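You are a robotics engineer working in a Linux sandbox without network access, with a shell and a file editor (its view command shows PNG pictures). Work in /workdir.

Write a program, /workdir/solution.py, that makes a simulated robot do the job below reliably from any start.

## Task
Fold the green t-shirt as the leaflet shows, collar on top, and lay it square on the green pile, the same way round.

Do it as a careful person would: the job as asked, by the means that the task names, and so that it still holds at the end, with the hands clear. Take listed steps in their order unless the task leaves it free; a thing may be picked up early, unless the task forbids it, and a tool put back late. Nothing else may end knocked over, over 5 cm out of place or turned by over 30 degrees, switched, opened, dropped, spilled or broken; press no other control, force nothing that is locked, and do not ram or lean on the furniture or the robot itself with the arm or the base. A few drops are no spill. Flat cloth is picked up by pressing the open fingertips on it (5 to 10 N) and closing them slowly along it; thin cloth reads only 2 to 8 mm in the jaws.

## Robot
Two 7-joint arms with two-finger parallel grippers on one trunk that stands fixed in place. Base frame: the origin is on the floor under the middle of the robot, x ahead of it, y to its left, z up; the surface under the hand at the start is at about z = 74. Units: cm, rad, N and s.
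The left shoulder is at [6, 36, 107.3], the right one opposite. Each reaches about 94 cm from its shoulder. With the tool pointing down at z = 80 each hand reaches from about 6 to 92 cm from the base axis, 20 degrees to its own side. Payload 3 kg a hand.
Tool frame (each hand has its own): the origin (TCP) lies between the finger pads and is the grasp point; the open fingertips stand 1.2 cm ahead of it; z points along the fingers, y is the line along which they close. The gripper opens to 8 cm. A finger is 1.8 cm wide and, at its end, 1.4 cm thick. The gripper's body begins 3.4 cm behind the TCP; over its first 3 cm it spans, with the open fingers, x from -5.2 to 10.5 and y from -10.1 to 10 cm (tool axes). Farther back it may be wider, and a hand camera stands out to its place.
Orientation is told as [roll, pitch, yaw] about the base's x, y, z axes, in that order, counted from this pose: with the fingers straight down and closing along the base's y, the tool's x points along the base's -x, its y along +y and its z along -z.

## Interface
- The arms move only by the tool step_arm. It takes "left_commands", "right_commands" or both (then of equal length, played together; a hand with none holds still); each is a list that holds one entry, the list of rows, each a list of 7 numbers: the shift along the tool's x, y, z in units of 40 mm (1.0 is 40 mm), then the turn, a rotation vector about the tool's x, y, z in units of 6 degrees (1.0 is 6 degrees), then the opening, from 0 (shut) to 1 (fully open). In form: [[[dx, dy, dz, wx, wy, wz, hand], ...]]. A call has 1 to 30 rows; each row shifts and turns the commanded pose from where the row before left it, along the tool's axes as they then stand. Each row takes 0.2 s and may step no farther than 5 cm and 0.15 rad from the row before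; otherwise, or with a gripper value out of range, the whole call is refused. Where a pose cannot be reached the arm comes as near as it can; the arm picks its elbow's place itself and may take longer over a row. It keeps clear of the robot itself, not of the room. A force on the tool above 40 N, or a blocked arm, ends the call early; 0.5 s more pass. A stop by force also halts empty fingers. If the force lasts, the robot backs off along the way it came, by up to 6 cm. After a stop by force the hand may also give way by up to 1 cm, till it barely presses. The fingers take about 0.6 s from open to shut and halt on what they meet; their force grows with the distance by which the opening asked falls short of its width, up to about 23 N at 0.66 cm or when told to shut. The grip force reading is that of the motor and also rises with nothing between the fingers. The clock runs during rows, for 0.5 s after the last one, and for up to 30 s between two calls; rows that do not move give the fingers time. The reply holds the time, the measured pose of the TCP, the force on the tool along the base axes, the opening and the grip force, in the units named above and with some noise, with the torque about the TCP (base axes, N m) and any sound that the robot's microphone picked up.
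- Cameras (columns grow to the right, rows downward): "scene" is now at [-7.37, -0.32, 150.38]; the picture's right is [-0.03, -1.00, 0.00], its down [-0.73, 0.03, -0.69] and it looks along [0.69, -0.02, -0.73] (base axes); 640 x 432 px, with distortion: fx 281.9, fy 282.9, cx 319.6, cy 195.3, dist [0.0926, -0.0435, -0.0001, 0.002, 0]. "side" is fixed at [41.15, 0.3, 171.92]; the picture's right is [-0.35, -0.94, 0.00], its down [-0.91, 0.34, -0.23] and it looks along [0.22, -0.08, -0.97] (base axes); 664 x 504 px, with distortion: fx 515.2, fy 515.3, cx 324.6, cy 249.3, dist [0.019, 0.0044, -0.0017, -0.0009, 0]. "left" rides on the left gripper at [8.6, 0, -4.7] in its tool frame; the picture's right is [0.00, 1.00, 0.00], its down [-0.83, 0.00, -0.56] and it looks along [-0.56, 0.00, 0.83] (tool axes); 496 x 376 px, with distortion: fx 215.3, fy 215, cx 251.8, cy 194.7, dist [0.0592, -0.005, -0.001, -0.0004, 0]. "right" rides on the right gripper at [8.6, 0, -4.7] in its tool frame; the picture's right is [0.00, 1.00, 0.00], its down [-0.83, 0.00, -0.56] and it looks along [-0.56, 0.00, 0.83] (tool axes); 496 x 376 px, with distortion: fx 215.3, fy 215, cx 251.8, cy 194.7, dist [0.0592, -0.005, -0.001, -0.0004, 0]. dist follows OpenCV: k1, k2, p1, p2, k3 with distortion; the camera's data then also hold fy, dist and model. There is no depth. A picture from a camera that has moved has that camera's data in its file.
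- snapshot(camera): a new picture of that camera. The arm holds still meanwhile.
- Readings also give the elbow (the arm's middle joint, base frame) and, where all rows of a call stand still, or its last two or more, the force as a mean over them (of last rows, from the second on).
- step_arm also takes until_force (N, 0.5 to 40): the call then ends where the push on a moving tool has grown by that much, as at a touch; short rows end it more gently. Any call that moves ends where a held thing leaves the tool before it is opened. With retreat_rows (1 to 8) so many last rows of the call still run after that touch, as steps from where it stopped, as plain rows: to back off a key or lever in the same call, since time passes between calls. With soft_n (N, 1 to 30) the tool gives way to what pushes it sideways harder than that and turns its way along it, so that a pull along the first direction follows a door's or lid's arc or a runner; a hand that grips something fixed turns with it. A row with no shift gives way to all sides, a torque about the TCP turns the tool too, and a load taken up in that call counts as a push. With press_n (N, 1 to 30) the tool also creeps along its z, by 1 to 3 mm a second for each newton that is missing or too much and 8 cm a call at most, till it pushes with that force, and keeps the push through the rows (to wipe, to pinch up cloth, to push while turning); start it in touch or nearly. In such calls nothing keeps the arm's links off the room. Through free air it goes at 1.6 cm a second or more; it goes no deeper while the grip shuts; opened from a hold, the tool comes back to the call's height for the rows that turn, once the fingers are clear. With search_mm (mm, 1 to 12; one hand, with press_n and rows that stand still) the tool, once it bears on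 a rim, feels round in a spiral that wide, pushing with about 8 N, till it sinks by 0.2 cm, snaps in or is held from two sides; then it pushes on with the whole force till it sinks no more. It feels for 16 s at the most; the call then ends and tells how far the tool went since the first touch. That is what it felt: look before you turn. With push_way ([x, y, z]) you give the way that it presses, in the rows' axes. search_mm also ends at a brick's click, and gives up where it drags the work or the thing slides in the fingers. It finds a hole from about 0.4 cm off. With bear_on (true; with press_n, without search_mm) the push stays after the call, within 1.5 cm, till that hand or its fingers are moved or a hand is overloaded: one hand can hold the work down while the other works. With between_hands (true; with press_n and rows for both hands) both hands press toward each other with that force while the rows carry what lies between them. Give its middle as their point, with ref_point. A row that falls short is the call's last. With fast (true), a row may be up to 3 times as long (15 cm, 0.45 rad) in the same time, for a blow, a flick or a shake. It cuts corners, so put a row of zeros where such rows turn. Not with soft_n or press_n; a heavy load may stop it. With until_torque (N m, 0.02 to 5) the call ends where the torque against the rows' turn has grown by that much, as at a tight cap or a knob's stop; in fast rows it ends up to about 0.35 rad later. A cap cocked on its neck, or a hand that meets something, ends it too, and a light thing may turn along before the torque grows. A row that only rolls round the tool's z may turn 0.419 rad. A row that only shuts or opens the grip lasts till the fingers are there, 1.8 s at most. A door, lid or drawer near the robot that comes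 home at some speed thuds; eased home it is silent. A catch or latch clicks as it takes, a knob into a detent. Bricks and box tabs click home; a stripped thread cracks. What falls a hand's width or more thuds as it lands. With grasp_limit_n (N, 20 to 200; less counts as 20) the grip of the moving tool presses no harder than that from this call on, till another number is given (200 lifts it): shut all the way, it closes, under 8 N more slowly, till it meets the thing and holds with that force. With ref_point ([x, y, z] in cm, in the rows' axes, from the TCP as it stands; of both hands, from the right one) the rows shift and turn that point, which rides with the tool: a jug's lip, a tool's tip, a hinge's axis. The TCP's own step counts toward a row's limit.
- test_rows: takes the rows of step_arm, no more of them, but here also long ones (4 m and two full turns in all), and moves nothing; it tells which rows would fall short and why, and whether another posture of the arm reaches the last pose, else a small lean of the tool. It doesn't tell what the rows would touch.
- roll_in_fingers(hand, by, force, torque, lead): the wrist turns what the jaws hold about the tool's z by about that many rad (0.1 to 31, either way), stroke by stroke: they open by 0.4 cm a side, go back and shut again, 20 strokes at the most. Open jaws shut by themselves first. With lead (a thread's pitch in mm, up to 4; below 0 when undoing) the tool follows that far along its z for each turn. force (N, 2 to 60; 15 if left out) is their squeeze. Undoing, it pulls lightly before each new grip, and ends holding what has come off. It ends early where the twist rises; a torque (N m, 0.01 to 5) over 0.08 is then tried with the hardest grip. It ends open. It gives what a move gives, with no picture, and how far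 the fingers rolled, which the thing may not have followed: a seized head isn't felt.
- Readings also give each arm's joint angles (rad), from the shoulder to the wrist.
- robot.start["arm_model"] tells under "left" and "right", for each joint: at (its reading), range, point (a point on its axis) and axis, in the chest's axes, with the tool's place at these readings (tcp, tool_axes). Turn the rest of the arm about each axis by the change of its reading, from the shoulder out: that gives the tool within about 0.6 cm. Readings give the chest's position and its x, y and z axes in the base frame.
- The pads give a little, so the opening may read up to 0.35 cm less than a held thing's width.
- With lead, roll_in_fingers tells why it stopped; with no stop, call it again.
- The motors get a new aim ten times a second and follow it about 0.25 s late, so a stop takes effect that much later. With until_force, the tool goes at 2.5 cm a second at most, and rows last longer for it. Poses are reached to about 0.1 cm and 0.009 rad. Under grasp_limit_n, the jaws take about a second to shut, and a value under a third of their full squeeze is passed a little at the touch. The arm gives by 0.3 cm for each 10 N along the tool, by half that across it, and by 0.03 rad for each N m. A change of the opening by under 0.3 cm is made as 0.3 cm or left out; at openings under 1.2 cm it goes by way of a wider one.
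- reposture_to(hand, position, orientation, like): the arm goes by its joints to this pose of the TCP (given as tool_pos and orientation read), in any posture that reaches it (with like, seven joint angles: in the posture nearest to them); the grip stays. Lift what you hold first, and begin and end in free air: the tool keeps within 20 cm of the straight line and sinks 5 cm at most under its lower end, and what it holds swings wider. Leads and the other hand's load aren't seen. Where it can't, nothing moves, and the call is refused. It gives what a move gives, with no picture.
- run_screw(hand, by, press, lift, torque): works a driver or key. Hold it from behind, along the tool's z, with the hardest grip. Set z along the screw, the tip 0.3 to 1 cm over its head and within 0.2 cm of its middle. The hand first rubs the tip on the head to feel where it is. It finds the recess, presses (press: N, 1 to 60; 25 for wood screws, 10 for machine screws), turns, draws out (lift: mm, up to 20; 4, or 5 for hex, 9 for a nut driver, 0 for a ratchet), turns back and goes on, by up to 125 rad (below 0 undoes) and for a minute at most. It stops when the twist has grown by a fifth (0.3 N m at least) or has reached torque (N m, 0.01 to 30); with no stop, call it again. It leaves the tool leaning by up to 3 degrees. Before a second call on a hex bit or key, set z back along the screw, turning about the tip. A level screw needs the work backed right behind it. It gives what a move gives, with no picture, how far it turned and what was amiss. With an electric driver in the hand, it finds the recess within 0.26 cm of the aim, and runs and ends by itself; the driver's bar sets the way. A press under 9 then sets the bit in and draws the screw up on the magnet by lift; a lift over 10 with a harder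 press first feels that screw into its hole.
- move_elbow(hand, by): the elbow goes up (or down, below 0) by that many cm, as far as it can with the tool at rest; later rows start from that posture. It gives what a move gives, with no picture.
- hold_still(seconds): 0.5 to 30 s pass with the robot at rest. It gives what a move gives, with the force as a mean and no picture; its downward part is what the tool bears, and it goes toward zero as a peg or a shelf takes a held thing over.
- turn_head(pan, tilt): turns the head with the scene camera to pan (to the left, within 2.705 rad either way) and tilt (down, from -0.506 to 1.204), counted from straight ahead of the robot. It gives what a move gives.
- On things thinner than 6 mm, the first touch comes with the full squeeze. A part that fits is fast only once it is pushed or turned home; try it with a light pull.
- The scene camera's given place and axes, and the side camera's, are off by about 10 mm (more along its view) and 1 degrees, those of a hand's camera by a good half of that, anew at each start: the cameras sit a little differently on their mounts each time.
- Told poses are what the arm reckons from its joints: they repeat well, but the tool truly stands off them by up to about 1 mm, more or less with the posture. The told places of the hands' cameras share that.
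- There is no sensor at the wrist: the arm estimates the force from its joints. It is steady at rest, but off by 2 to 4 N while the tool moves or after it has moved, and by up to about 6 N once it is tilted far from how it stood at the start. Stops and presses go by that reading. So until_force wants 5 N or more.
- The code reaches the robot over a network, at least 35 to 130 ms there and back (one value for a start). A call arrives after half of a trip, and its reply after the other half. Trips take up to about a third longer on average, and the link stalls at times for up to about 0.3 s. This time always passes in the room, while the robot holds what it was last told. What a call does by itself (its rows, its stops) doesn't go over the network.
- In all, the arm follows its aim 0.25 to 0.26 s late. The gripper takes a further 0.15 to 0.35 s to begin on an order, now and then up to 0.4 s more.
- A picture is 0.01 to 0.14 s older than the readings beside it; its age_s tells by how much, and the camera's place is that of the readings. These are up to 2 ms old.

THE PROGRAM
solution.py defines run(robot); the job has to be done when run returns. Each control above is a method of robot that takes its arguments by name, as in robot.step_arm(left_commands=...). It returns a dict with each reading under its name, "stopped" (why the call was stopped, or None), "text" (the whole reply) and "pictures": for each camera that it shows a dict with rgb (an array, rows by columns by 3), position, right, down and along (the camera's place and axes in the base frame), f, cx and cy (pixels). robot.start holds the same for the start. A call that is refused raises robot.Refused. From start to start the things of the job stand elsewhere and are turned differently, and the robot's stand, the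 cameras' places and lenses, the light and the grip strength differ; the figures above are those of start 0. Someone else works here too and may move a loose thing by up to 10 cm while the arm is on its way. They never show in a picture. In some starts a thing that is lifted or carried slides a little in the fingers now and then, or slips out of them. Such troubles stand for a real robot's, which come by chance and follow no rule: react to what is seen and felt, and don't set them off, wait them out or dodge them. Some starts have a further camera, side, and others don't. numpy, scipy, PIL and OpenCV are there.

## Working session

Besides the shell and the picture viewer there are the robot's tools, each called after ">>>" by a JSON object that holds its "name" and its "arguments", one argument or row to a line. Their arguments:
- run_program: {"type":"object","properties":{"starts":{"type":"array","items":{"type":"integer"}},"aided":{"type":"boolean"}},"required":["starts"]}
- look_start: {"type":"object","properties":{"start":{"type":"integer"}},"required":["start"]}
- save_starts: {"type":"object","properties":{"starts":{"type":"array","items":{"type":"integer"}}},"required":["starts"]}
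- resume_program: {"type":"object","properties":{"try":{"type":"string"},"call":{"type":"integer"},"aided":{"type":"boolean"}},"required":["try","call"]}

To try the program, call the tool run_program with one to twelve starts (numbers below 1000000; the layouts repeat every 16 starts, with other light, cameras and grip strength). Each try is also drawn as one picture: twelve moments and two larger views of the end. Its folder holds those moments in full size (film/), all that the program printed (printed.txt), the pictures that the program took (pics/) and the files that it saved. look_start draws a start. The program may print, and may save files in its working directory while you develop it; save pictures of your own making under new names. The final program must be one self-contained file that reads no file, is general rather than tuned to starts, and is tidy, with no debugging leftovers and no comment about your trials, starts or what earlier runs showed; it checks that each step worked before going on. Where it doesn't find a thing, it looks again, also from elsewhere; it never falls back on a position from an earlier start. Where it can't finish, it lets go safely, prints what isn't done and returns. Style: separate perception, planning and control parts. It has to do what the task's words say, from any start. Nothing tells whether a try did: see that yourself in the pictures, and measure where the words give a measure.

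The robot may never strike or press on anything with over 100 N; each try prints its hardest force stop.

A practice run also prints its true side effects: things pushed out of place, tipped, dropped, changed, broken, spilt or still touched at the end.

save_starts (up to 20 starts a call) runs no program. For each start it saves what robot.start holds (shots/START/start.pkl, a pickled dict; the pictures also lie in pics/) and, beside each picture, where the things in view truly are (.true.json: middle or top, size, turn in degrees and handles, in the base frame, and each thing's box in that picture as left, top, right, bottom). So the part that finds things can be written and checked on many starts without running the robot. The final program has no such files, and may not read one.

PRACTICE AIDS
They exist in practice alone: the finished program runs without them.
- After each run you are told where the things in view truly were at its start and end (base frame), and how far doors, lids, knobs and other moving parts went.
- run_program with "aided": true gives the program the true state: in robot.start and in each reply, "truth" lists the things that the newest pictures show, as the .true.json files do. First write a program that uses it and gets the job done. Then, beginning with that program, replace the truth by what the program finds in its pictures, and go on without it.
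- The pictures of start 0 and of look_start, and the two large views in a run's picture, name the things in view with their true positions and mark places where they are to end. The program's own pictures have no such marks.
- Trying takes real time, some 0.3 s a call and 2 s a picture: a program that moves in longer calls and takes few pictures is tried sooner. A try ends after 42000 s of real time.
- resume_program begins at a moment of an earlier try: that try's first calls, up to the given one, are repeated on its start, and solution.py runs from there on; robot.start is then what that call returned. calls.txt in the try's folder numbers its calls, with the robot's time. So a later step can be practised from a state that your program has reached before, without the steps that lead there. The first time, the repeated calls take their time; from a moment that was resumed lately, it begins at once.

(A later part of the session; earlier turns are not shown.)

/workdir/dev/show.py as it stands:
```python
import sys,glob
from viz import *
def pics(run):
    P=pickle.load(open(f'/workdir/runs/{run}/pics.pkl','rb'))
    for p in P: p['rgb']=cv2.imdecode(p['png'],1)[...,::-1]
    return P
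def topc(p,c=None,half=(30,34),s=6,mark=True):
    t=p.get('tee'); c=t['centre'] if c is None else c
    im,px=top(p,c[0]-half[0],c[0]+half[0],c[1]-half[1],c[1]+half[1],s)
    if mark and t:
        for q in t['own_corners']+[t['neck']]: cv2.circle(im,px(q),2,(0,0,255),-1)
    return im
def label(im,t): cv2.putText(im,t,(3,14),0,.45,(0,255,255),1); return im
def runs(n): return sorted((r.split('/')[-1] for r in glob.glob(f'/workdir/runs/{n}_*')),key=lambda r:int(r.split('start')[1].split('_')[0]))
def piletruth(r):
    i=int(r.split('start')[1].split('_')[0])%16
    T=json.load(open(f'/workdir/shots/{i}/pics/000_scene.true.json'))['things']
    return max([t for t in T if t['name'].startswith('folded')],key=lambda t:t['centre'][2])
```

View /tmp/a.png

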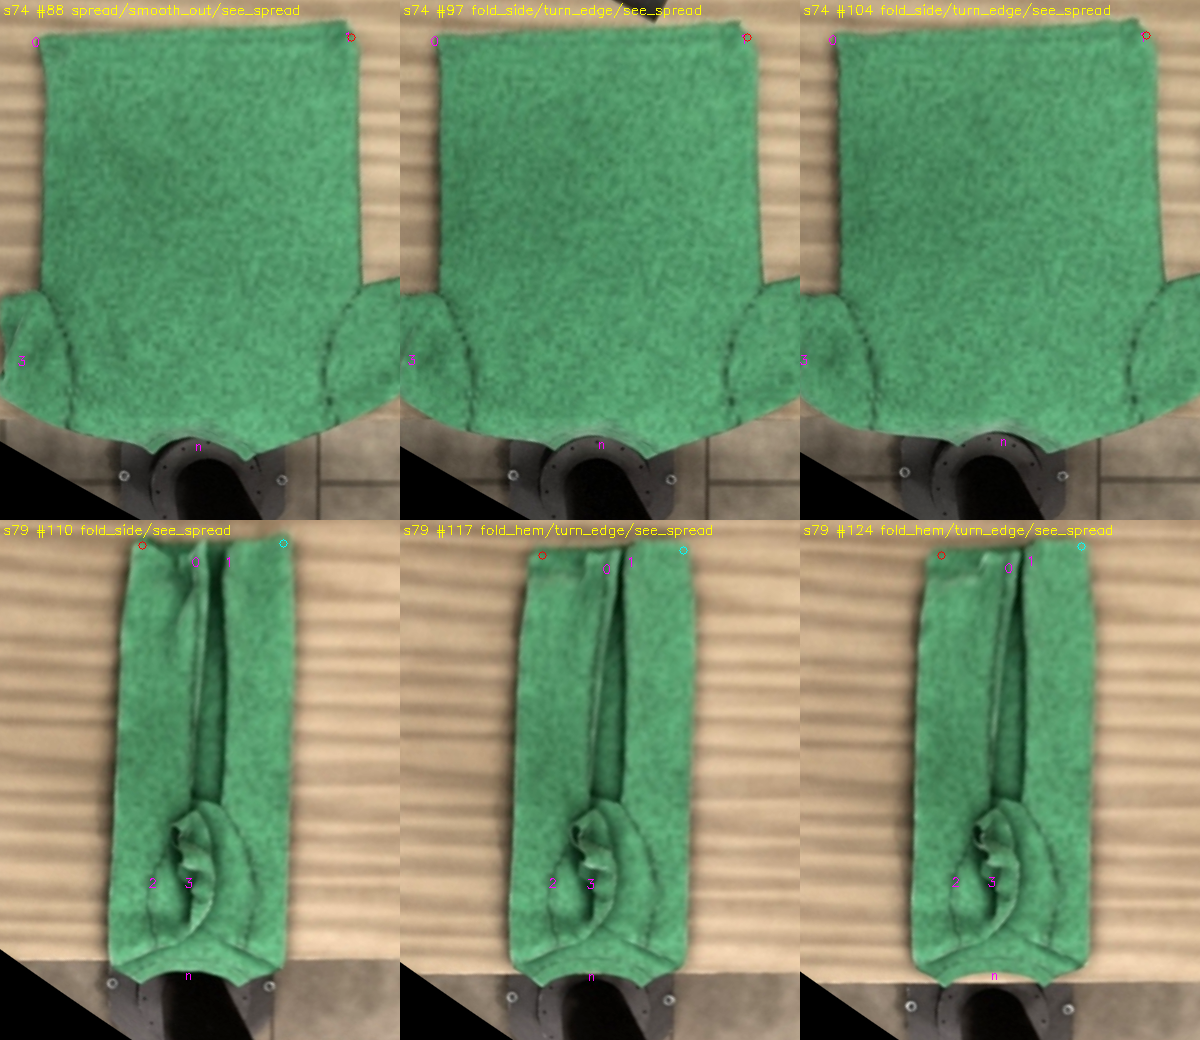

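```bash
cd /workdir/dev; for s in 77 78 67; do echo == $s; awk '/fold_side\/turn_edge\/pinch/{f=1} f' ../runs/024_start$s/log.txt | grep -E "snap|>> shape|pinch\].* w0\.|turn_over\]|TEXT|!!|push_pile\]" | sed -E 's/ q\[[^]]*\]//g; s/ [0-9]+s clk/ /' | cut -c1-170 | head -36; done
```

```text
== 77
#91 146.0 [fold_side/turn_edge/pinch]  L[25.9,-18.0,75.7] F[-0.1,2.7,12.9] w0.31 R[54.8,-15.5,75.5] F[0.7,-0.8,6.7] w0.18
#96 snap left [fold_side/see_spread] pic22
   >> shape Shape o[56.1  2.2] a0.1 w25.4 l39.3 sc0.18 sk0.02 out[[29.8, 13.1], [32.1, -16.6]]
#99 160.1 [fold_side/turn_edge/pinch]  L[55.0,13.9,75.5] F[1.2,-1.2,5.3] w0.26 R[24.1,18.0,75.6] F[1.3,-2.6,12.0] w0.25
#104 snap left [fold_side/see_spread] pic23
   >> shape Shape o[56.5 -1. ] a0.4 w17.8 l39.7 sc0.17 sk0.03 out[[30.3, 9.5], [29.8, -9.0]]
#107 177.8 [fold_hem/turn_edge/pinch]  L[56.4,6.0,75.6] F[1.6,-0.6,7.6] w0.2 R[56.1,-7.9,75.6] F[-0.7,-0.8,7.1] w0.23
#112 snap left [fold_hem/see_packet] pic24
   >> shape Shape o[46.1 -0.8] a-0.7 w18.3 l23.3 sc0.10 sk0.05 out[[16.2, 9.4], [15.2, -9.0]]
#114 snap right [turn_over/check_pile/see_pile] pic25
#115 test [turn_over/slide_pile/push_pile] every row is in reach
#116 191.3 [turn_over/slide_pile/push_pile]  R[42.7,-57.4,78.0] F[0.6,-0.1,-0.6] w8.0
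#117 193.1 [turn_over/slide_pile/push_pile]  R[42.6,-50.8,75.9] F[0.0,0.3,-1.2] w8.0
#118 194.7 [turn_over/slide_pile/push_pile]  R[42.6,-54.3,89.0] F[1.6,-1.9,-2.1] w8.0
#120 snap right [turn_over/slide_pile/see_pile] pic26
#124 203.8 [turn_over/pinch]  L[45.9,7.0,76.0] F[0.6,-0.3,6.1] w0.22 R[45.7,-8.6,76.1] F[0.7,1.0,6.0] w0.62
#125 206.0 [turn_over]  L[36.2,7.1,105.9] F[0.8,-1.3,-0.3] w0.22 R[36.0,-8.5,105.9] F[-0.2,1.6,-1.9] w0.56
#126 209.6 [turn_over]  L[55.0,-31.3,104.8] F[1.8,-0.6,0.1] w0.22 R[56.5,-46.7,105.0] F[2.8,1.3,-0.3] w0.56
#127 211.1 [turn_over]  L[55.0,-31.3,104.8] F[1.8,-0.6,0.1] w0.22 R[56.4,-46.8,105.0] F[1.4,1.5,-1.5] w0.56
#128 214.3 [turn_over]  L[31.7,-33.3,80.8] F[1.5,-0.6,1.1] w0.22 R[33.2,-49.0,80.9] F[3.3,-0.4,-1.1] w0.55
#129 215.5 [turn_over]  L[31.8,-33.3,80.8] F[1.1,-0.4,0.9] w3.02 R[33.2,-48.9,80.9] F[2.4,-1.5,-1.8] w3.04
#130 217.1 [turn_over]  L[35.4,-29.0,92.8] F[0.9,-1.3,-1.0] w3.02 R[37.5,-52.5,92.9] F[1.0,-1.8,0.0] w3.04
#132 snap right [check_stack] pic27
   !! TROUBLE the shirt does not lie square on the pile
#136 snap scene [spread/draw_out/find_heap/search] pic28
   !! TROUBLE the shirt is not to be seen
#138 snap scene [spread/draw_out/find_heap/search] pic29
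   !! TROUBLE the shirt is not to be seen
#140 snap scene [spread/draw_out/find_heap/search] pic30
   !! TROUBLE the shirt is not to be seen
#142 snap scene [spread/draw_out/find_heap/search] pic31
   !! TROUBLE the shirt is not to be seen
#155 snap scene [spread/draw_out/find_heap/search] pic32
#157 snap left [spread/draw_out/find_heap] pic33
#167 snap left [spread/hang_by_sleeves/take_end] pic34
   !! TROUBLE the shirt is not to be seen
== 78
#81 148.9 [fold_side/turn_edge/pinch]  L[34.9,-9.6,75.6] F[1.3,-0.6,6.6] w0.41 R[69.0,-4.9,75.4] F[-2.0,2.3,8.9] w0.22
#86 snap left [fold_side/see_spread] pic20
   >> shape Shape o[70.4 12.1] a-1.8 w24.4 l39.2 sc0.19 sk-0.02 out[[29.5, 12.0], [32.1, -18.5]]
#89 164.0 [fold_side/turn_edge/pinch]  L[68.7,23.5,75.5] F[0.8,-2.8,4.5] w0.26 R[39.5,30.8,75.4] F[-1.4,2.0,8.6] w0.3
#94 snap left [fold_side/see_spread] pic21
   >> shape Shape o[70.6  9.4] a-0.8 w17.2 l40.2 sc0.26 sk-0.02 out[[30.0, 8.4], [35.0, -9.3]]
#97 177.5 [fold_hem/turn_edge/pinch]  L[70.4,16.4,75.7] F[-1.6,-0.5,6.3] w0.3 R[70.4,2.3,75.6] F[-2.4,0.4,9.8] w0.33
#104 snap left [fold_hem/see_packet] pic22
   >> shape Shape o[59.4  9.5] a-2.5 w17.0 l22.3 sc0.16 sk-0.05 out[[15.6, 8.6], [15.6, -8.7]]
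#106 snap right [turn_over/check_pile/see_pile] pic23
#110 210.6 [turn_over/pinch]  L[59.4,16.9,76.0] F[2.3,-0.7,2.4] w0.0 R[58.4,2.3,76.0] F[-1.6,2.5,8.2] w0.81
#114 snap left [turn_over/see_packet] pic24
   >> shape Shape o[59.7  9.5] a-2.3 w16.9 l22.0 sc0.24 sk-0.09 out[[15.2, 8.8], [15.4, -8.8]]
#117 222.4 [turn_over/pinch]  L[59.6,16.9,76.0] F[0.8,0.6,3.7] w0.22 R[58.5,2.2,75.9] F[0.3,2.1,8.7] w0.67
#118 225.0 [turn_over]  L[48.0,17.3,106.0] F[-0.1,-1.2,-1.4] w0.18 R[47.0,2.6,105.8] F[-0.8,0.2,1.4] w0.63
#119 227.9 [turn_over]  L[76.7,-10.6,104.6] F[1.4,-0.1,-1.1] w0.18 R[84.0,-23.0,104.2] F[-0.3,1.5,1.8] w0.63
#120 228.7 [turn_over]  L[76.7,-10.5,104.6] F[0.7,1.1,-0.3] w0.18 R[84.0,-22.9,104.2] F[-0.4,1.4,1.8] w0.63
#121 232.1 [turn_over]  L[56.8,-22.5,80.6] F[2.2,0.0,0.7] w0.18 R[64.1,-35.1,80.6] F[0.5,2.1,5.3] w0.63
#122 233.3 [turn_over]  L[56.7,-22.5,80.6] F[1.6,-0.9,1.6] w3.0 R[64.0,-35.2,80.5] F[-1.2,1.1,0.8] w3.03
#123 234.9 [turn_over]  L[58.1,-17.1,92.6] F[0.1,-1.9,0.7] w3.0 R[69.5,-36.4,92.4] F[-1.8,1.4,-1.5] w3.03
#125 snap right [check_stack] pic25
#126 test [put_pile_back/slide_pile/push_pile] every row is in reach
#127 240.1 [put_pile_back/slide_pile/push_pile]  R[74.8,-35.1,77.9] F[0.5,1.1,-1.1] w7.99
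#128 244.2 [put_pile_back/slide_pile/push_pile]  R[64.2,-10.1,75.8] F[0.4,-1.0,0.8] w7.99
#129 246.0 [put_pile_back/slide_pile/push_pile]  R[66.1,-13.1,88.9] F[-2.6,1.5,0.1] w7.99
#131 snap right [put_pile_back/slide_pile/see_pile] pic26
#133 snap right [] pic27
== 67
#91 169.2 [fold_side/turn_edge/pinch]  L[39.4,-13.7,75.4] F[1.0,1.4,4.7] w0.27 R[71.6,-7.9,75.5] F[-0.4,1.5,4.9] w0.2
#96 snap left [fold_side/see_spread] pic22
   >> shape Shape o[73.6  9.8] a-2.5 w25.0 l38.5 sc0.16 sk-0.05 out[[28.7, 12.4], [35.3, -15.5]]
#99 185.0 [fold_side/turn_edge/pinch]  L[72.1,22.2,75.5] F[0.7,-0.4,2.3] w0.23 R[39.1,26.2,75.7] F[-0.6,0.2,6.8] w0.35
#104 snap left [fold_side/see_spread] pic23
   >> shape Shape o[73.8  7.1] a-1.2 w17.2 l39.4 sc0.22 sk-0.02 out[[29.3, 8.7], [29.5, -8.7]]
#107 203.2 [fold_hem/turn_edge/pinch]  L[73.6,14.2,75.6] F[-0.6,-0.1,2.1] w0.2 R[73.5,0.2,75.6] F[-0.8,0.9,5.2] w0.23
#114 snap left [fold_hem/see_packet] pic24
   >> shape Shape o[63.1  7.3] a-3.0 w17.9 l23.0 sc0.27 sk0.00 out[[15.7, 9.7], [14.8, -9.2]]
#116 snap right [turn_over/check_pile/see_pile] pic25
#120 227.7 [turn_over/pinch]  L[63.2,14.8,76.1] F[0.4,0.6,5.3] w0.51 R[62.3,-0.1,76.2] F[-0.3,0.5,4.4] w0.59
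#121 230.3 [turn_over]  L[51.5,15.5,106.0] F[0.4,-0.4,-1.3] w0.47 R[50.7,0.3,106.2] F[0.1,0.9,-0.5] w0.59
#122 234.1 [turn_over]  L[66.6,-29.2,105.2] F[0.3,-1.0,-1.8] w0.43 R[61.3,-43.3,105.0] F[-0.3,0.2,-1.7] w0.59
#123 235.7 [turn_over]  L[66.6,-29.3,105.2] F[0.1,-0.8,-1.6] w0.43 R[61.3,-43.4,105.1] F[-0.7,0.1,-1.4] w0.59
#124 239.1 [turn_over]  L[44.8,-21.2,81.3] F[1.0,-1.7,0.2] w0.39 R[39.4,-35.1,81.2] F[2.1,0.6,1.4] w0.59
#125 240.4 [turn_over]  L[44.8,-21.1,81.2] F[0.0,-1.4,-0.3] w3.0 R[39.4,-35.1,81.2] F[0.9,0.5,0.5] w2.96
#126 242.0 [turn_over]  L[49.9,-18.8,93.3] F[0.6,-0.4,-0.9] w3.0 R[41.8,-40.4,93.1] F[1.1,-0.2,-0.5] w2.96
#128 snap right [check_stack] pic26
#129 test [put_pile_back/slide_pile/push_pile] every row is in reach
#130 246.9 [put_pile_back/slide_pile/push_pile]  R[46.2,-43.4,78.2] F[-0.8,0.6,-1.2] w8.0
#131 251.6 [put_pile_back/slide_pile/push_pile]  R[56.0,-14.7,76.2] F[0.2,-0.1,-1.1] w8.0
#132 253.2 [put_pile_back/slide_pile/push_pile]  R[54.8,-18.0,89.2] F[0.6,0.3,-1.1] w8.0
#134 snap right [put_pile_back/slide_pile/see_pile] pic27
#136 snap right [] pic28
```

```bash
cd /workdir/dev; python3 pk2.py 024
```

```text
start64 drag [ 9.6 -0.1  0.7] neck z 73.5
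start66 drag [8.1 0.  2.8] neck z 71.4
start67 drag [ 5.2 -0.8  6.8] neck z 67.4
start68 drag [4.4 0.8 6.7] neck z 67.5
start71 drag [7.2 0.8 4.6] neck z 70.0
start73 drag [ 6.1 -0.5  5.7] neck z 68.6
start74 drag [ 8.3 -1.   2.4] neck z 71.8
start75 drag [ 9.3 -0.5  0.7] neck z 73.5
start77 drag [7.3 0.5 3.3] neck z 70.9
start78 drag [ 7.6 -0.2  4.1] neck z 70.1
start81 drag [ 5.2 -0.1  6.3] neck z 67.9
```

View /tmp/a.png

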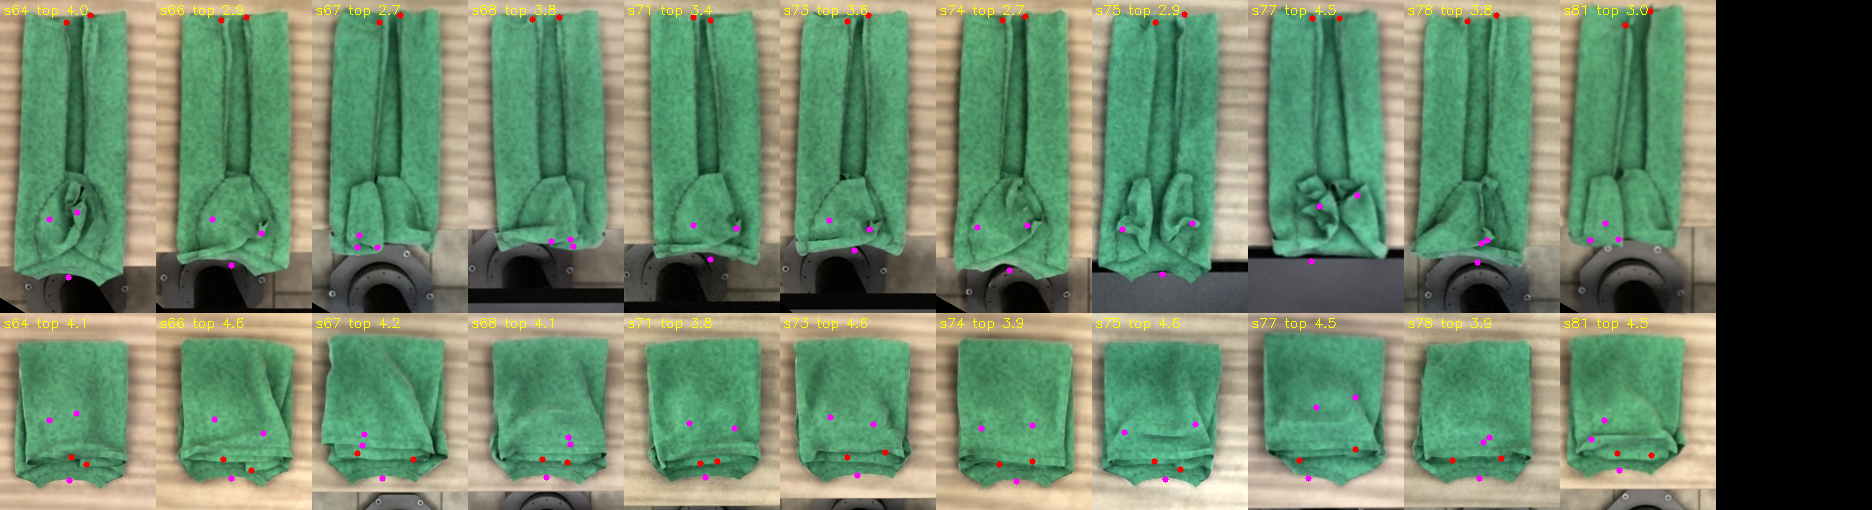

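```bash
cd /workdir/dev; tail -c 700 t17.py; python3 t17.py 021 022 023 024; python3 t16.py 024 | cut -c1-75; grep -n "foot - \|foot -\|-foot\|def packet_pick" -A0 ../src_02[0-3]/c_plan.py; sed -n '/def packet_pick/,/^def packet_lay/p' ../src_022/c_plan.py
```

```text
),np.array(eval(b)),float(w)) for a,b,w in re.findall(r'[LR](\[\S+\]) F(\[\S+\]) w(\S+)',l)]
        a,b,c=f(g[0]),f(g[1]),f(lay); sh=[l for l in log if '>> shape' in l and log.index(l)<log.index(g[0])][-1]
        C=np.array(k['tee']['corners']); C=C[np.argsort(-C[:,0])][:2]; C=C[np.argsort(-C[:,1])]
        print(r[1:3],r[9:].ljust(2),f"near {near:.1f} neck {pile.local(p['tee']['neck'][:2])[0]:4.1f} w {b[0][2]:.2f} {b[1][2]:.2f} > {c[0][2]:.2f} {c[1][2]:.2f} Fz {a[0][1][2]:4.1f} {a[1][1][2]:4.1f} in {C[0,0]-b[0][0][0]:4.1f} {C[1,0]-b[1][0][0]:4.1f} y {C[0,1]-b[0][0][1]:4.1f} {b[1][0][1]-C[1,1]:4.1f} x {b[0][0][0]:.0f} top {k['tee']['top_z']-74:.1f}",' '.join(sh.split(']')[1].split()[:5]))
21 0  near 0.9 neck  9.9 w 0.77 0.83 > 0.74 0.83 Fz  4.0 10.7 in  0.5  0.7 y  1.5  1.0 x 48 top 3.8 a-2.3 w18.5 l21.8 sc0.20 sk-0.02
21 1  near 0.8 neck 10.3 w 0.65 0.65 > 0.61 0.65 Fz  3.3  3.8 in  0.7  0.3 y  0.8  1.1 x 51 top 3.8 a-3.4 w19.4 l18.7 sc0.26 sk0.00
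21 3  near 1.0 neck 10.0 w 0.62 0.66 > 0.59 0.62 Fz  7.5  5.3 in  0.3  0.6 y  1.5  1.4 x 48 top 3.4 a5.4 w18.7 l16.7 sc0.20 sk-0.01
21 10 near 0.8 neck  9.2 w 0.67 0.63 > 0.65 0.65 Fz  5.7  6.0 in  0.6  0.4 y  1.1  1.9 x 50 top 3.6 a-2.3 w18.4 l20.8 sc0.17 sk-0.01
21 11 near 0.8 neck 10.6 w 0.74 0.63 > 0.67 0.59 Fz  9.2  3.9 in  0.6  0.6 y  2.5  1.8 x 37 top 4.6 a-5.4 w17.9 l22.0 sc0.18 sk-0.12
21 12 near 0.5 neck 10.5 w 0.49 0.62 > 0.48 0.60 Fz  5.4  8.8 in  0.5 -0.1 y  1.1  1.4 x 45 top 3.3 a-3.2 w17.8 l20.7 sc0.10 sk-0.02
21 13 near 1.3 neck  9.6 w 0.70 0.50 > 0.67 0.49 Fz  7.4  5.2 in  0.6  0.7 y  1.5  1.0 x 35 top 5.1 a-2.7 w19.0 l21.1 sc0.15 sk-0.00
21 14 near 0.5 neck  9.1 w 0.81 0.68 > 0.75 0.60 Fz  6.8  9.7 in  0.3 -0.1 y  1.5  1.5 x 48 top 3.9 a-1.1 w18.3 l19.9 sc0.21 sk-0.06
21 15 near 0.9 neck 11.7 w 0.60 0.72 > 0.53 0.67 Fz  4.7  6.8 in -0.2 -0.2 y  1.2  1.5 x 50 top 5.2 a-3.1 w18.8 l22.6 sc0.13 sk-0.03
21 17 near 0.6 neck  9.2 w 0.64 0.50 > 0.62 0.48 Fz  3.1  8.0 in  0.8  0.1 y  0.7  0.9 x 52 top 4.0 a-1.7 w19.0 l19.4 sc0.29 sk-0.01
21 19 near 0.5 neck 11.2 w 0.54 0.83 > 0.46 0.80 Fz  8.9  6.6 in  0.7  0.6 y  1.6  1.5 x 51 top 3.5 a-2.4 w19.0 l18.0 sc0.14 sk-0.05
22 18 near 0.8 neck 10.8 w 0.36 0.67 > 0.32 0.67 Fz  5.3  7.7 in  0.1  0.7 y  1.6  1.6 x 56 top 3.9 a-5.5 w17.8 l22.2 sc0.16 sk-0.05
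22 20 near 1.8 neck 10.7 w 0.67 0.72 > 0.65 0.70 Fz  6.9  5.1 in  0.1  1.3 y  1.7  1.7 x 50 top 4.2 a-2.7 w18.2 l23.2 sc0.17 sk-0.08
22 22 near 1.0 neck 11.8 w 0.72 0.66 > 0.62 0.64 Fz  7.5  4.2 in  0.2  0.9 y  1.4  0.6 x 52 top 3.8 a-6.6 w17.3 l23.3 sc0.19 sk-0.07
22 23 near 0.9 neck  9.5 w 0.74 0.81 > 0.70 0.89 Fz  4.3  7.2 in  1.2  1.4 y  1.5  1.5 x 53 top 4.7 a-1.7 w17.4 l21.0 sc0.19 sk-0.04
22 24 near 1.2 neck 10.6 w 0.63 0.70 > 0.53 0.68 Fz  5.0  2.6 in -0.2  1.5 y  1.7  0.6 x 44 top 4.1 a-2.6 w17.5 l22.7 sc0.28 sk-0.08
22 28 near 0.9 neck 11.0 w 0.65 0.70 > 0.61 0.70 Fz  4.6  3.5 in  0.2  0.6 y  1.3  1.5 x 55 top 4.6 a-1.2 w17.3 l22.8 sc0.13 sk-0.04
22 31 near 0.5 neck 12.1 w 0.40 0.68 > 0.36 0.68 Fz  3.4  3.0 in  0.2  0.8 y  0.8  1.4 x 60 top 3.7 a-3.2 w17.4 l23.7 sc0.16 sk-0.05
22 32 near 0.6 neck 11.8 w 0.47 0.68 > 0.46 0.70 Fz -1.2  3.2 in -0.5  1.4 y  1.2  0.8 x 58 top 4.3 a-1.1 w17.3 l23.0 sc0.13 sk-0.06
22 35 near 1.5 neck 11.4 w 0.62 0.66 > 0.55 0.66 Fz  4.5  4.5 in  0.1  1.0 y  1.6  1.4 x 63 top 4.5 a-4.7 w17.5 l22.7 sc0.22 sk-0.06
22 37 near 1.4 neck 11.3 w 0.43 0.65 > 0.41 0.62 Fz  7.2 10.0 in -0.3  1.3 y  1.3  1.7 x 50 top 4.0 a-0.6 w18.0 l22.8 sc0.28 sk-0.05
22 41 near 1.3 neck 10.6 w 0.54 0.66 > 0.54 0.67 Fz  5.1  3.8 in  0.2  1.3 y  1.5  1.7 x 53 top 4.5 a0.6 w17.2 l22.1 sc0.17 sk-0.07
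22 45 near 1.1 neck 12.1 w 0.75 0.82 > 0.68 0.80 Fz  5.2  5.5 in  0.4  1.3 y  1.2  0.9 x 44 top 3.9 a-0.9 w17.6 l22.6 sc0.32 sk-0.06
23 26 near 0.9 neck 11.1 w 0.65 0.72 > 0.65 0.72 Fz  6.3  6.2 in -0.1  1.0 y  1.4  1.4 x 61 top 4.1 a-0.9 w17.0 l22.7 sc0.17 sk-0.04
23 27 near 1.5 neck 11.7 w 0.67 0.64 > 0.55 0.62 Fz  5.1  6.4 in  0.7 -0.2 y  0.9  1.1 x 47 top 4.4 a0.3 w17.2 l22.8 sc0.24 sk0.02
23 33 near 1.0 neck 10.7 w 0.70 0.71 > 0.66 0.71 Fz  3.7  9.4 in  0.6  0.6 y  0.7  1.2 x 63 top 4.4 a1.0 w16.8 l22.8 sc0.15 sk-0.01
23 34 near 0.7 neck 10.9 w 0.44 0.55 > 0.44 0.55 Fz  1.3  5.1 in -0.2  0.9 y  1.0  1.5 x 58 top 4.3 a0.7 w16.7 l22.2 sc0.20 sk0.01
23 36 near 0.7 neck 11.0 w 0.45 0.66 > 0.39 0.61 Fz  1.0  6.5 in  0.1  0.5 y  1.2  1.8 x 52 top 4.7 a-1.5 w16.9 l22.4 sc0.25 sk-0.04
23 36 near 0.8 neck 11.4 w 0.59 0.56 > 0.56 0.55 Fz  2.7  2.7 in  1.3  0.5 y  0.9  1.1 x 51 top 3.7 a-0.7 w17.1 l22.9 sc0.19 sk0.03
23 38 near 0.8 neck 10.8 w 0.68 0.64 > 0.64 0.64 Fz  3.1  8.5 in  0.8  0.3 y  1.1  1.4 x 53 top 4.1 a0.9 w16.7 l22.6 sc0.18 sk0.00
23 39 near 0.7 neck 11.0 w 0.66 0.68 > 0.66 0.68 Fz  5.5  6.2 in -0.1  0.5 y  1.8  1.7 x 56 top 3.9 a-2.8 w17.2 l23.0 sc0.22 sk-0.04
23 47 near 2.7 neck 10.6 w 0.66 0.53 > 0.64 0.53 Fz  4.4  4.3 in  1.5  0.3 y  0.8  0.7 x 58 top 5.0 a-0.8 w16.8 l22.9 sc0.20 sk0.04
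23 47 near 2.0 neck 10.5 w 0.70 0.68 > 0.66 0.66 Fz  1.2 11.1 in  0.8  1.4 y  1.3  1.5 x 58 top 4.3 a2.0 w16.5 l23.2 sc0.19 sk-0.03
23 48 near 1.2 neck 11.7 w 0.55 0.67 > 0.55 0.67 Fz  6.1  1.5 in  0.6  1.0 y  1.0  1.8 x 58 top 4.3 a-1.4 w17.2 l23.2 sc0.11 sk-0.01
23 48 near 0.6 neck 11.9 w 0.72 0.67 > 0.70 0.67 Fz  4.5  3.0 in  0.6  1.0 y  0.6  1.3 x 58 top 3.9 a-0.3 w16.7 l23.5 sc0.20 sk-0.03
23 53 near 3.0 neck  9.6 w 0.85 0.83 > 0.78 0.83 Fz  5.2  0.3 in  1.5  2.1 y  1.2  0.9 x 49 top 4.5 a0.2 w15.6 l22.9 sc0.19 sk-0.03
23 57 near 1.1 neck 11.7 w 0.57 0.66 > 0.45 0.66 Fz  3.3  5.2 in  0.4  0.4 y  0.8  0.7 x 54 top 5.0 a-4.0 w16.9 l22.7 sc0.16 sk-0.03
23 57 near 1.4 neck 10.5 w 0.69 0.75 > 0.69 0.72 Fz  4.0  5.7 in  0.2  0.8 y  0.8  1.2 x 54 top 5.1 a-5.0 w17.7 l22.8 sc0.14 sk-0.01
24 64 near 0.5 neck 11.7 w 0.46 0.61 > 0.43 0.61 Fz  4.3  6.7 in  0.2  0.3 y  1.3  1.0 x 58 top 4.1 a-2.2 w16.8 l22.8 sc0.17 sk-0.04
24 66 near 0.8 neck 10.8 w 0.55 0.60 > 0.53 0.60 Fz  9.9  1.6 in -0.1 -0.5 y  1.4  2.0 x 56 top 4.6 a-1.7 w17.2 l22.6 sc0.18 sk0.01
24 67 near 0.4 neck 11.9 w 0.51 0.59 > 0.39 0.59 Fz  5.9  2.5 in -0.2  0.0 y  1.6  1.6 x 63 top 4.2 a-3.0 w17.9 l23.0 sc0.27 sk0.00
24 68 near 1.3 neck 10.3 w 0.64 0.64 > 0.60 0.62 Fz  6.7  5.2 in  0.1 -0.1 y  1.6  1.7 x 52 top 4.1 a-0.1 w17.3 l22.6 sc0.20 sk-0.04
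24 71 near 1.0 neck 11.2 w 0.65 0.54 > 0.43 0.51 Fz  7.4  7.4 in -0.2  0.5 y  1.5  0.4 x 54 top 3.8 a0.8 w17.3 l21.9 sc0.09 sk-0.04
24 73 near 1.1 neck 10.2 w 0.61 0.64 > 0.55 0.64 Fz  7.2  8.3 in  0.2 -0.7 y  1.4  1.6 x 53 top 4.6 a-0.5 w17.4 l22.3 sc0.27 sk-0.02
24 74 near 0.0 neck 11.7 w 0.52 0.33 > 0.52 0.33 Fz  5.0  3.4 in -0.3 -0.9 y  0.8  1.2 x 62 top 3.9 a1.2 w17.8 l22.8 sc0.19 sk0.06
24 75 near 0.7 neck 11.2 w 0.70 0.56 > 0.66 0.56 Fz  6.9  5.3 in  0.5 -0.3 y  1.3  1.4 x 47 top 4.6 a-2.3 w17.6 l22.3 sc0.18 sk-0.02
24 77 near 0.1 neck 12.4 w 0.22 0.62 > 0.22 0.55 Fz  6.1  6.0 in -0.2 -0.9 y  1.2  1.6 x 46 top 4.5 a-0.7 w18.3 l23.3 sc0.10 sk0.05
24 78 near 1.0 neck 11.7 w 0.22 0.67 > 0.18 0.63 Fz  2.5  9.8 in -0.1  0.4 y  0.7  1.3 x 60 top 3.9 a-2.3 w16.9 l22.0 sc0.24 sk-0.09
24 81 near 1.4 neck  9.9 w 0.59 0.53 > 0.53 0.53 Fz  7.0  9.4 in  0.2  0.5 y  1.1  1.4 x 62 top 4.5 a-1.8 w17.3 l22.4 sc0.19 sk-0.02
64 out [ 0.5  1.5  1.0  0.3] print  -9.8 [-1.8 -0.2] true [[-10.8, -7.8], [
66 out [ 0.8  0.7  0.7  0.1] print  -9.7 [-2.5 -0.7] true [[-10.5, -8.4], [
67 out [ 0.4  1.9  1.5  1.5] print -16.2 [-1.1 -1.2] true [[-10.9, -8.2], [
68 out [ 1.3  0.3  0.2  0.5] print  -9.8 [-2.8 -0.0] true [[-11.4, -8.4], [
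71 out [ 1.0 -0.7  0.8  1.6] print  -6.6 [-2.4  0.5] true [[-11.3, -7.2], [
73 out [ 1.1  1.0  0.4  0.2] print  -9.1 [-2.5 -1.0] true [[-10.6, -8.7], [
74 out [ 0.0  1.9  0.8 -0.0] print -10.0 [-2.1 -2.0] true [[-10.8, -8.4], [
75 out [ 0.7  0.6  1.5  0.4] print  -8.9 [-2.5 -0.4] true [[-10.6, -8.0], [
77 out [ 0.1  2.0  2.7  3.0] print  -6.2 [-0.4 -1.1] true [[-9.7, -9.1], [1
78 out [ 1.0  2.0  2.1  2.6] print -15.5 [-2.0 -2.1] true [[-11.7, -7.6], [
81 out [ 1.4  0.9 -0.1  1.4] print  -7.5 [-3.7  0.5] true [[-11.1, -8.7], [
../src_020/c_plan.py:167:def packet_pick(hand, packet, half):
--
../src_021/c_plan.py:175:def packet_pick(hand, packet, half):
--
../src_022/c_plan.py:195:def packet_pick(hand, packet, half):
--
../src_022/c_plan.py:200:    grip = side_by_side(hand, frame, -foot - 0.7, v, TABLE + 1.85, (0, 0), splay, 4.6)
--
../src_023/c_plan.py:195:def packet_pick(hand, packet, half):
--
../src_023/c_plan.py:200:    grip = side_by_side(hand, frame, -foot - 0.7, v, TABLE + 1.85, (0, 0), splay, 4.6)
def packet_pick(hand, packet, half):
    """Poses above, on and with one corner of the packet's fold, until the packet hangs from it."""
    frame, v = Frame(packet.origin, -packet.axis), SIGN[hand] * half
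    splay, back = np.clip(0.06 + 0.012 * (frame.origin[0] - 42), 0.06, SPLAY), min(12, frame.origin[0] - 36)
    foot = (packet.foot(half) + packet.foot(-half)) / 2
    grip = side_by_side(hand, frame, -foot - 0.7, v, TABLE + 1.85, (0, 0), splay, 4.6)
    return [grip.shifted([0, 3 * SIGN[hand], 10]), grip] + [side_by_side(hand, frame, u, v, TABLE + z, (-0.2, 0.6), splay)
                                                            for u, z in ((-1 - back / 4, 9), (-back, 24), (-back, 32))]


def packet_lay(hand, pile, top, half):
```

View /tmp/a.png

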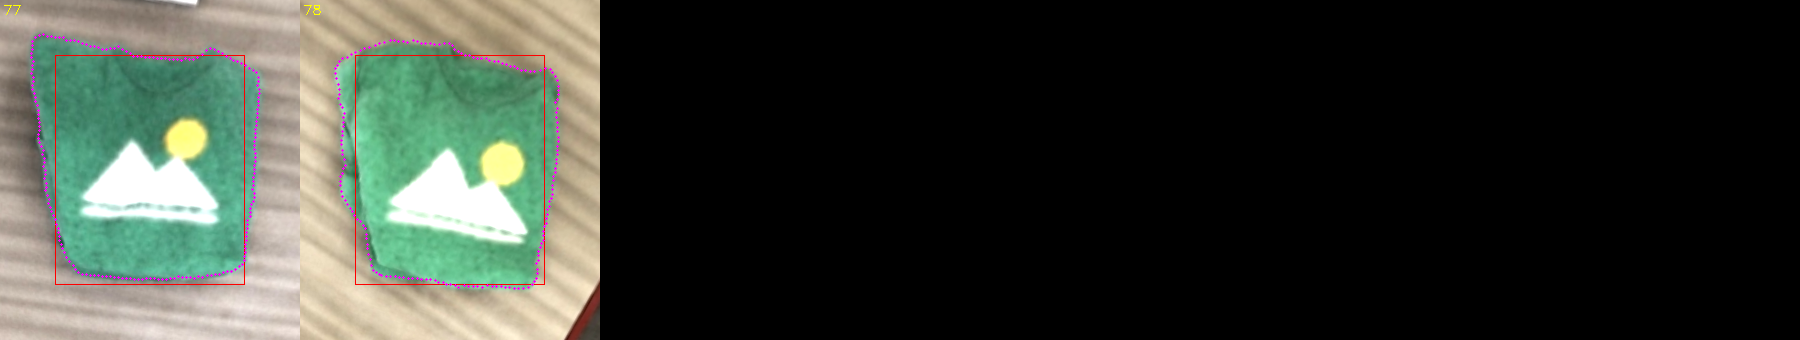

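```bash
cd /workdir/dev; awk '/does not lie square/{f=1} f' ../runs/024_start77/log.txt | grep -v "search" | sed -E 's/ q\[[^]]*\]//g; s/ [0-9]+s clk/ /' | cut -c1-170 | sed -n 1,34p; echo ==79; awk '/cannot be picked up/{f=1} f' ../runs/024_start79/log.txt | grep -v "search\|fly" | sed -E 's/ q\[[^]]*\]//g; s/ [0-9]+s clk/ /; s/ F\[[^]]*\]//g' | cut -c1-150 | tail -32
```

```text
   !! TROUBLE the shirt does not lie square on the pile
fold_and_stack: the shirt does not lie square on the pile
#133 221.4 [set_down/let_go]  L[42.1,54.1,108.1] F[1.6,0.9,0.2] w3.0 R[38.8,-40.0,108.9] F[2.1,-0.2,-2.1] w3.0
#134 222.8 [set_down/let_go]  L[42.2,54.0,117.1] F[1.8,0.0,0.8] w3.0 R[38.8,-40.0,117.9] F[1.4,0.2,-0.8] w3.0
#135 224.5 [set_down/clear_hands/fly]  L[42.1,54.0,108.2] F[1.2,1.2,1.4] w8.0 R[42.0,-54.1,107.9] F[3.0,0.8,0.5] w8.0
   !! TROUBLE the shirt is not to be seen
   !! TROUBLE the shirt is not to be seen
   !! TROUBLE the shirt is not to be seen
   !! TROUBLE the shirt is not to be seen
#144 232.9 [spread/draw_out/pinch_by_touch]  R[41.8,-40.4,86.1] F[-0.2,-1.2,-1.6] w8.0
#145 236.2 [spread/draw_out/pinch_by_touch]  R[41.8,-40.4,80.6] F[1.3,0.0,2.3] w8.0 STOP stopped in row 13 (right hand): the force on the tool changed by as much as was a
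#146 241.8 [spread/draw_out/pinch_by_touch]  R[41.8,-40.4,80.6] F[1.2,-1.5,-0.7] w0.4
#147 243.0 [spread/draw_out/pinch_by_touch]  R[41.8,-40.4,85.5] F[2.5,1.0,-3.2] w0.39
#148 244.6 [spread/draw_out]  R[42.0,-40.6,103.9] F[2.2,1.0,0.5] w0.39
#149 248.3 [spread/draw_out/set_down]  R[42.0,-10.0,82.2] F[3.3,0.7,-0.9] w0.39
#150 249.7 [spread/draw_out/set_down/let_go]  L[42.1,54.1,108.2] F[0.2,1.3,1.7] w2.96 R[42.0,-10.1,82.2] F[4.4,-0.1,-1.1] w2.99
#151 251.0 [spread/draw_out/set_down/let_go]  L[42.2,54.1,117.2] F[1.9,-0.1,1.5] w2.96 R[42.1,-10.1,91.2] F[2.8,0.0,-0.9] w2.99
#152 252.0 [spread/draw_out/set_down/clear_hands]  L[42.1,54.1,117.2] F[1.8,0.0,1.7] w2.96 R[42.1,-10.2,94.3] F[2.8,-0.9,-1.5] w2.99
#153 253.4 [spread/draw_out/set_down/clear_hands] reposture_to L[42.1,54.0,108.0] F[0.7,0.9,1.9] w2.96
#154 256.2 [spread/draw_out/set_down/clear_hands] reposture_to R[42.0,-54.0,108.0] F[1.8,1.5,-1.9] w2.99
   >> middle [37.8, -10.7]
#156 258.6 [spread/draw_out/find_heap/fly]  L[36.1,-8.2,103.1] F[-0.5,0.7,2.2] w7.97
#157 snap left [spread/draw_out/find_heap] pic33
   >> middle [40.5, -9.0]
#158 260.3 [spread/draw_out/pinch_by_touch]  L[40.5,-9.0,84.4] F[0.5,1.1,1.4] w7.97
#159 264.4 [spread/draw_out/pinch_by_touch]  L[40.6,-9.1,76.8] F[1.1,0.0,5.9] w7.97 STOP stopped in row 18 (left hand): the force on the tool changed by as much as was as
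#160 266.8 [spread/draw_out/pinch_by_touch]  L[40.6,-9.0,76.9] F[0.6,-1.0,6.7] w1.34
#161 268.1 [spread/draw_out/pinch_by_touch]  L[40.5,-9.0,81.7] F[1.0,0.3,0.7] w1.26
#162 270.0 [spread/draw_out/trail]  L[42.0,-14.1,119.8] F[0.4,0.6,0.6] w1.26
#163 270.8 [spread/draw_out/trail]  L[42.0,-14.1,119.8] F[0.4,0.6,0.8] w1.26
#164 273.8 [spread/draw_out/trail]  L[41.7,28.1,82.1] F[0.5,0.2,0.7] w1.26
#165 275.2 [spread/draw_out]  L[41.7,28.0,82.1] F[0.7,0.5,0.9] w6.96
#166 276.8 [spread/hang_by_sleeves/take_end/fly]  L[40.0,-3.7,100.9] F[0.5,0.7,2.8] w7.96
#167 snap left [spread/hang_by_sleeves/take_end] pic34
==79
#231 409.0 [spread/draw_out/pinch_by_touch]  L[46.0,14.7,75.5] w7.96 STOP stopped in row 18 (left hand): the force on the tool changed by as much as w
#232 412.3 [spread/draw_out/pinch_by_touch]  L[45.9,14.7,75.5] w0.51
#233 413.4 [spread/draw_out/pinch_by_touch]  L[45.9,14.7,80.5] w0.49
#234 415.4 [spread/draw_out/trail]  L[49.9,-7.9,120.0] w0.49
#235 416.1 [spread/draw_out/trail]  L[50.0,-7.9,120.0] w0.49
#236 419.1 [spread/draw_out/trail]  L[50.0,34.0,82.0] w0.49
#237 420.4 [spread/draw_out]  L[50.0,34.0,81.9] w6.95
#239 snap left [spread/hang_by_sleeves/take_end] pic45
   >> tip [51.8, 8.4]
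#240 424.0 [spread/hang_by_sleeves/take_end/pinch_by_touch]  L[51.7,8.4,78.2] w3.42
#241 426.2 [spread/hang_by_sleeves/take_end/pinch_by_touch]  L[51.8,8.3,75.5] w3.42 STOP stopped in row 7 (left hand): the force on the tool changed b
#242 428.1 [spread/hang_by_sleeves/take_end/pinch_by_touch]  L[51.7,8.3,75.5] w0.36
#243 429.3 [spread/hang_by_sleeves/take_end/pinch_by_touch]  L[51.7,8.4,80.5] w0.36
#244 431.4 [spread/hang_by_sleeves/trail]  L[49.9,-7.8,130.1] w0.36
#245 432.2 [spread/hang_by_sleeves/trail]  L[50.0,-7.8,130.0] w0.36
#246 434.7 [spread/hang_by_sleeves/trail]  L[50.0,26.2,99.9] w0.36
#248 snap right [spread/hang_by_sleeves/take_end] pic46
   >> tip [48.6, 7.4]
#249 439.2 [spread/hang_by_sleeves/take_end/pinch_by_touch]  R[48.6,7.3,78.2] w3.36
#250 441.3 [spread/hang_by_sleeves/take_end/pinch_by_touch]  R[48.6,7.4,75.7] w3.36 STOP stopped in row 7 (right hand): the force on the tool changed 
#251 447.6 [spread/hang_by_sleeves/take_end/pinch_by_touch]  R[48.6,7.4,75.6] w0.55
#252 448.8 [spread/hang_by_sleeves/take_end/pinch_by_touch]  R[48.6,7.3,80.6] w0.53
#253 450.8 [spread/hang_by_sleeves/stretch]  L[50.0,20.2,118.9] w0.36 R[50.0,-8.0,118.8] w0.53
#254 454.1 [spread/hang_by_sleeves/stretch]  L[50.0,26.1,118.9] w0.36 R[50.0,-13.8,118.8] w0.51 STOP stopped in row 14 (right hand): the force on the 
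#255 455.6 [spread/hang_by_sleeves/stretch]  L[50.0,27.0,118.9] w0.36 R[50.0,-14.9,118.9] w0.0 STOP stopped in row 4 (right hand): the force on the to
   !! TROUBLE the cloth is not between the fingers
fold_and_stack: the cloth is not between the fingers
#257 461.4 [set_down]  L[49.9,16.2,82.0] w0.36
#258 462.8 [set_down/let_go]  L[49.9,16.2,82.0] w2.96 R[41.9,-53.9,108.1] w2.96
#259 464.1 [set_down/let_go]  L[49.9,16.2,91.0] w2.96 R[41.8,-53.9,117.1] w2.96
Not done: fold.
#262 snap right [] pic47
```

```bash
cd /workdir/dev; python3 vp.py 024 77,79 "find_heap left|take_end|stretch" 8 0.3
```

```text
(no output)
```

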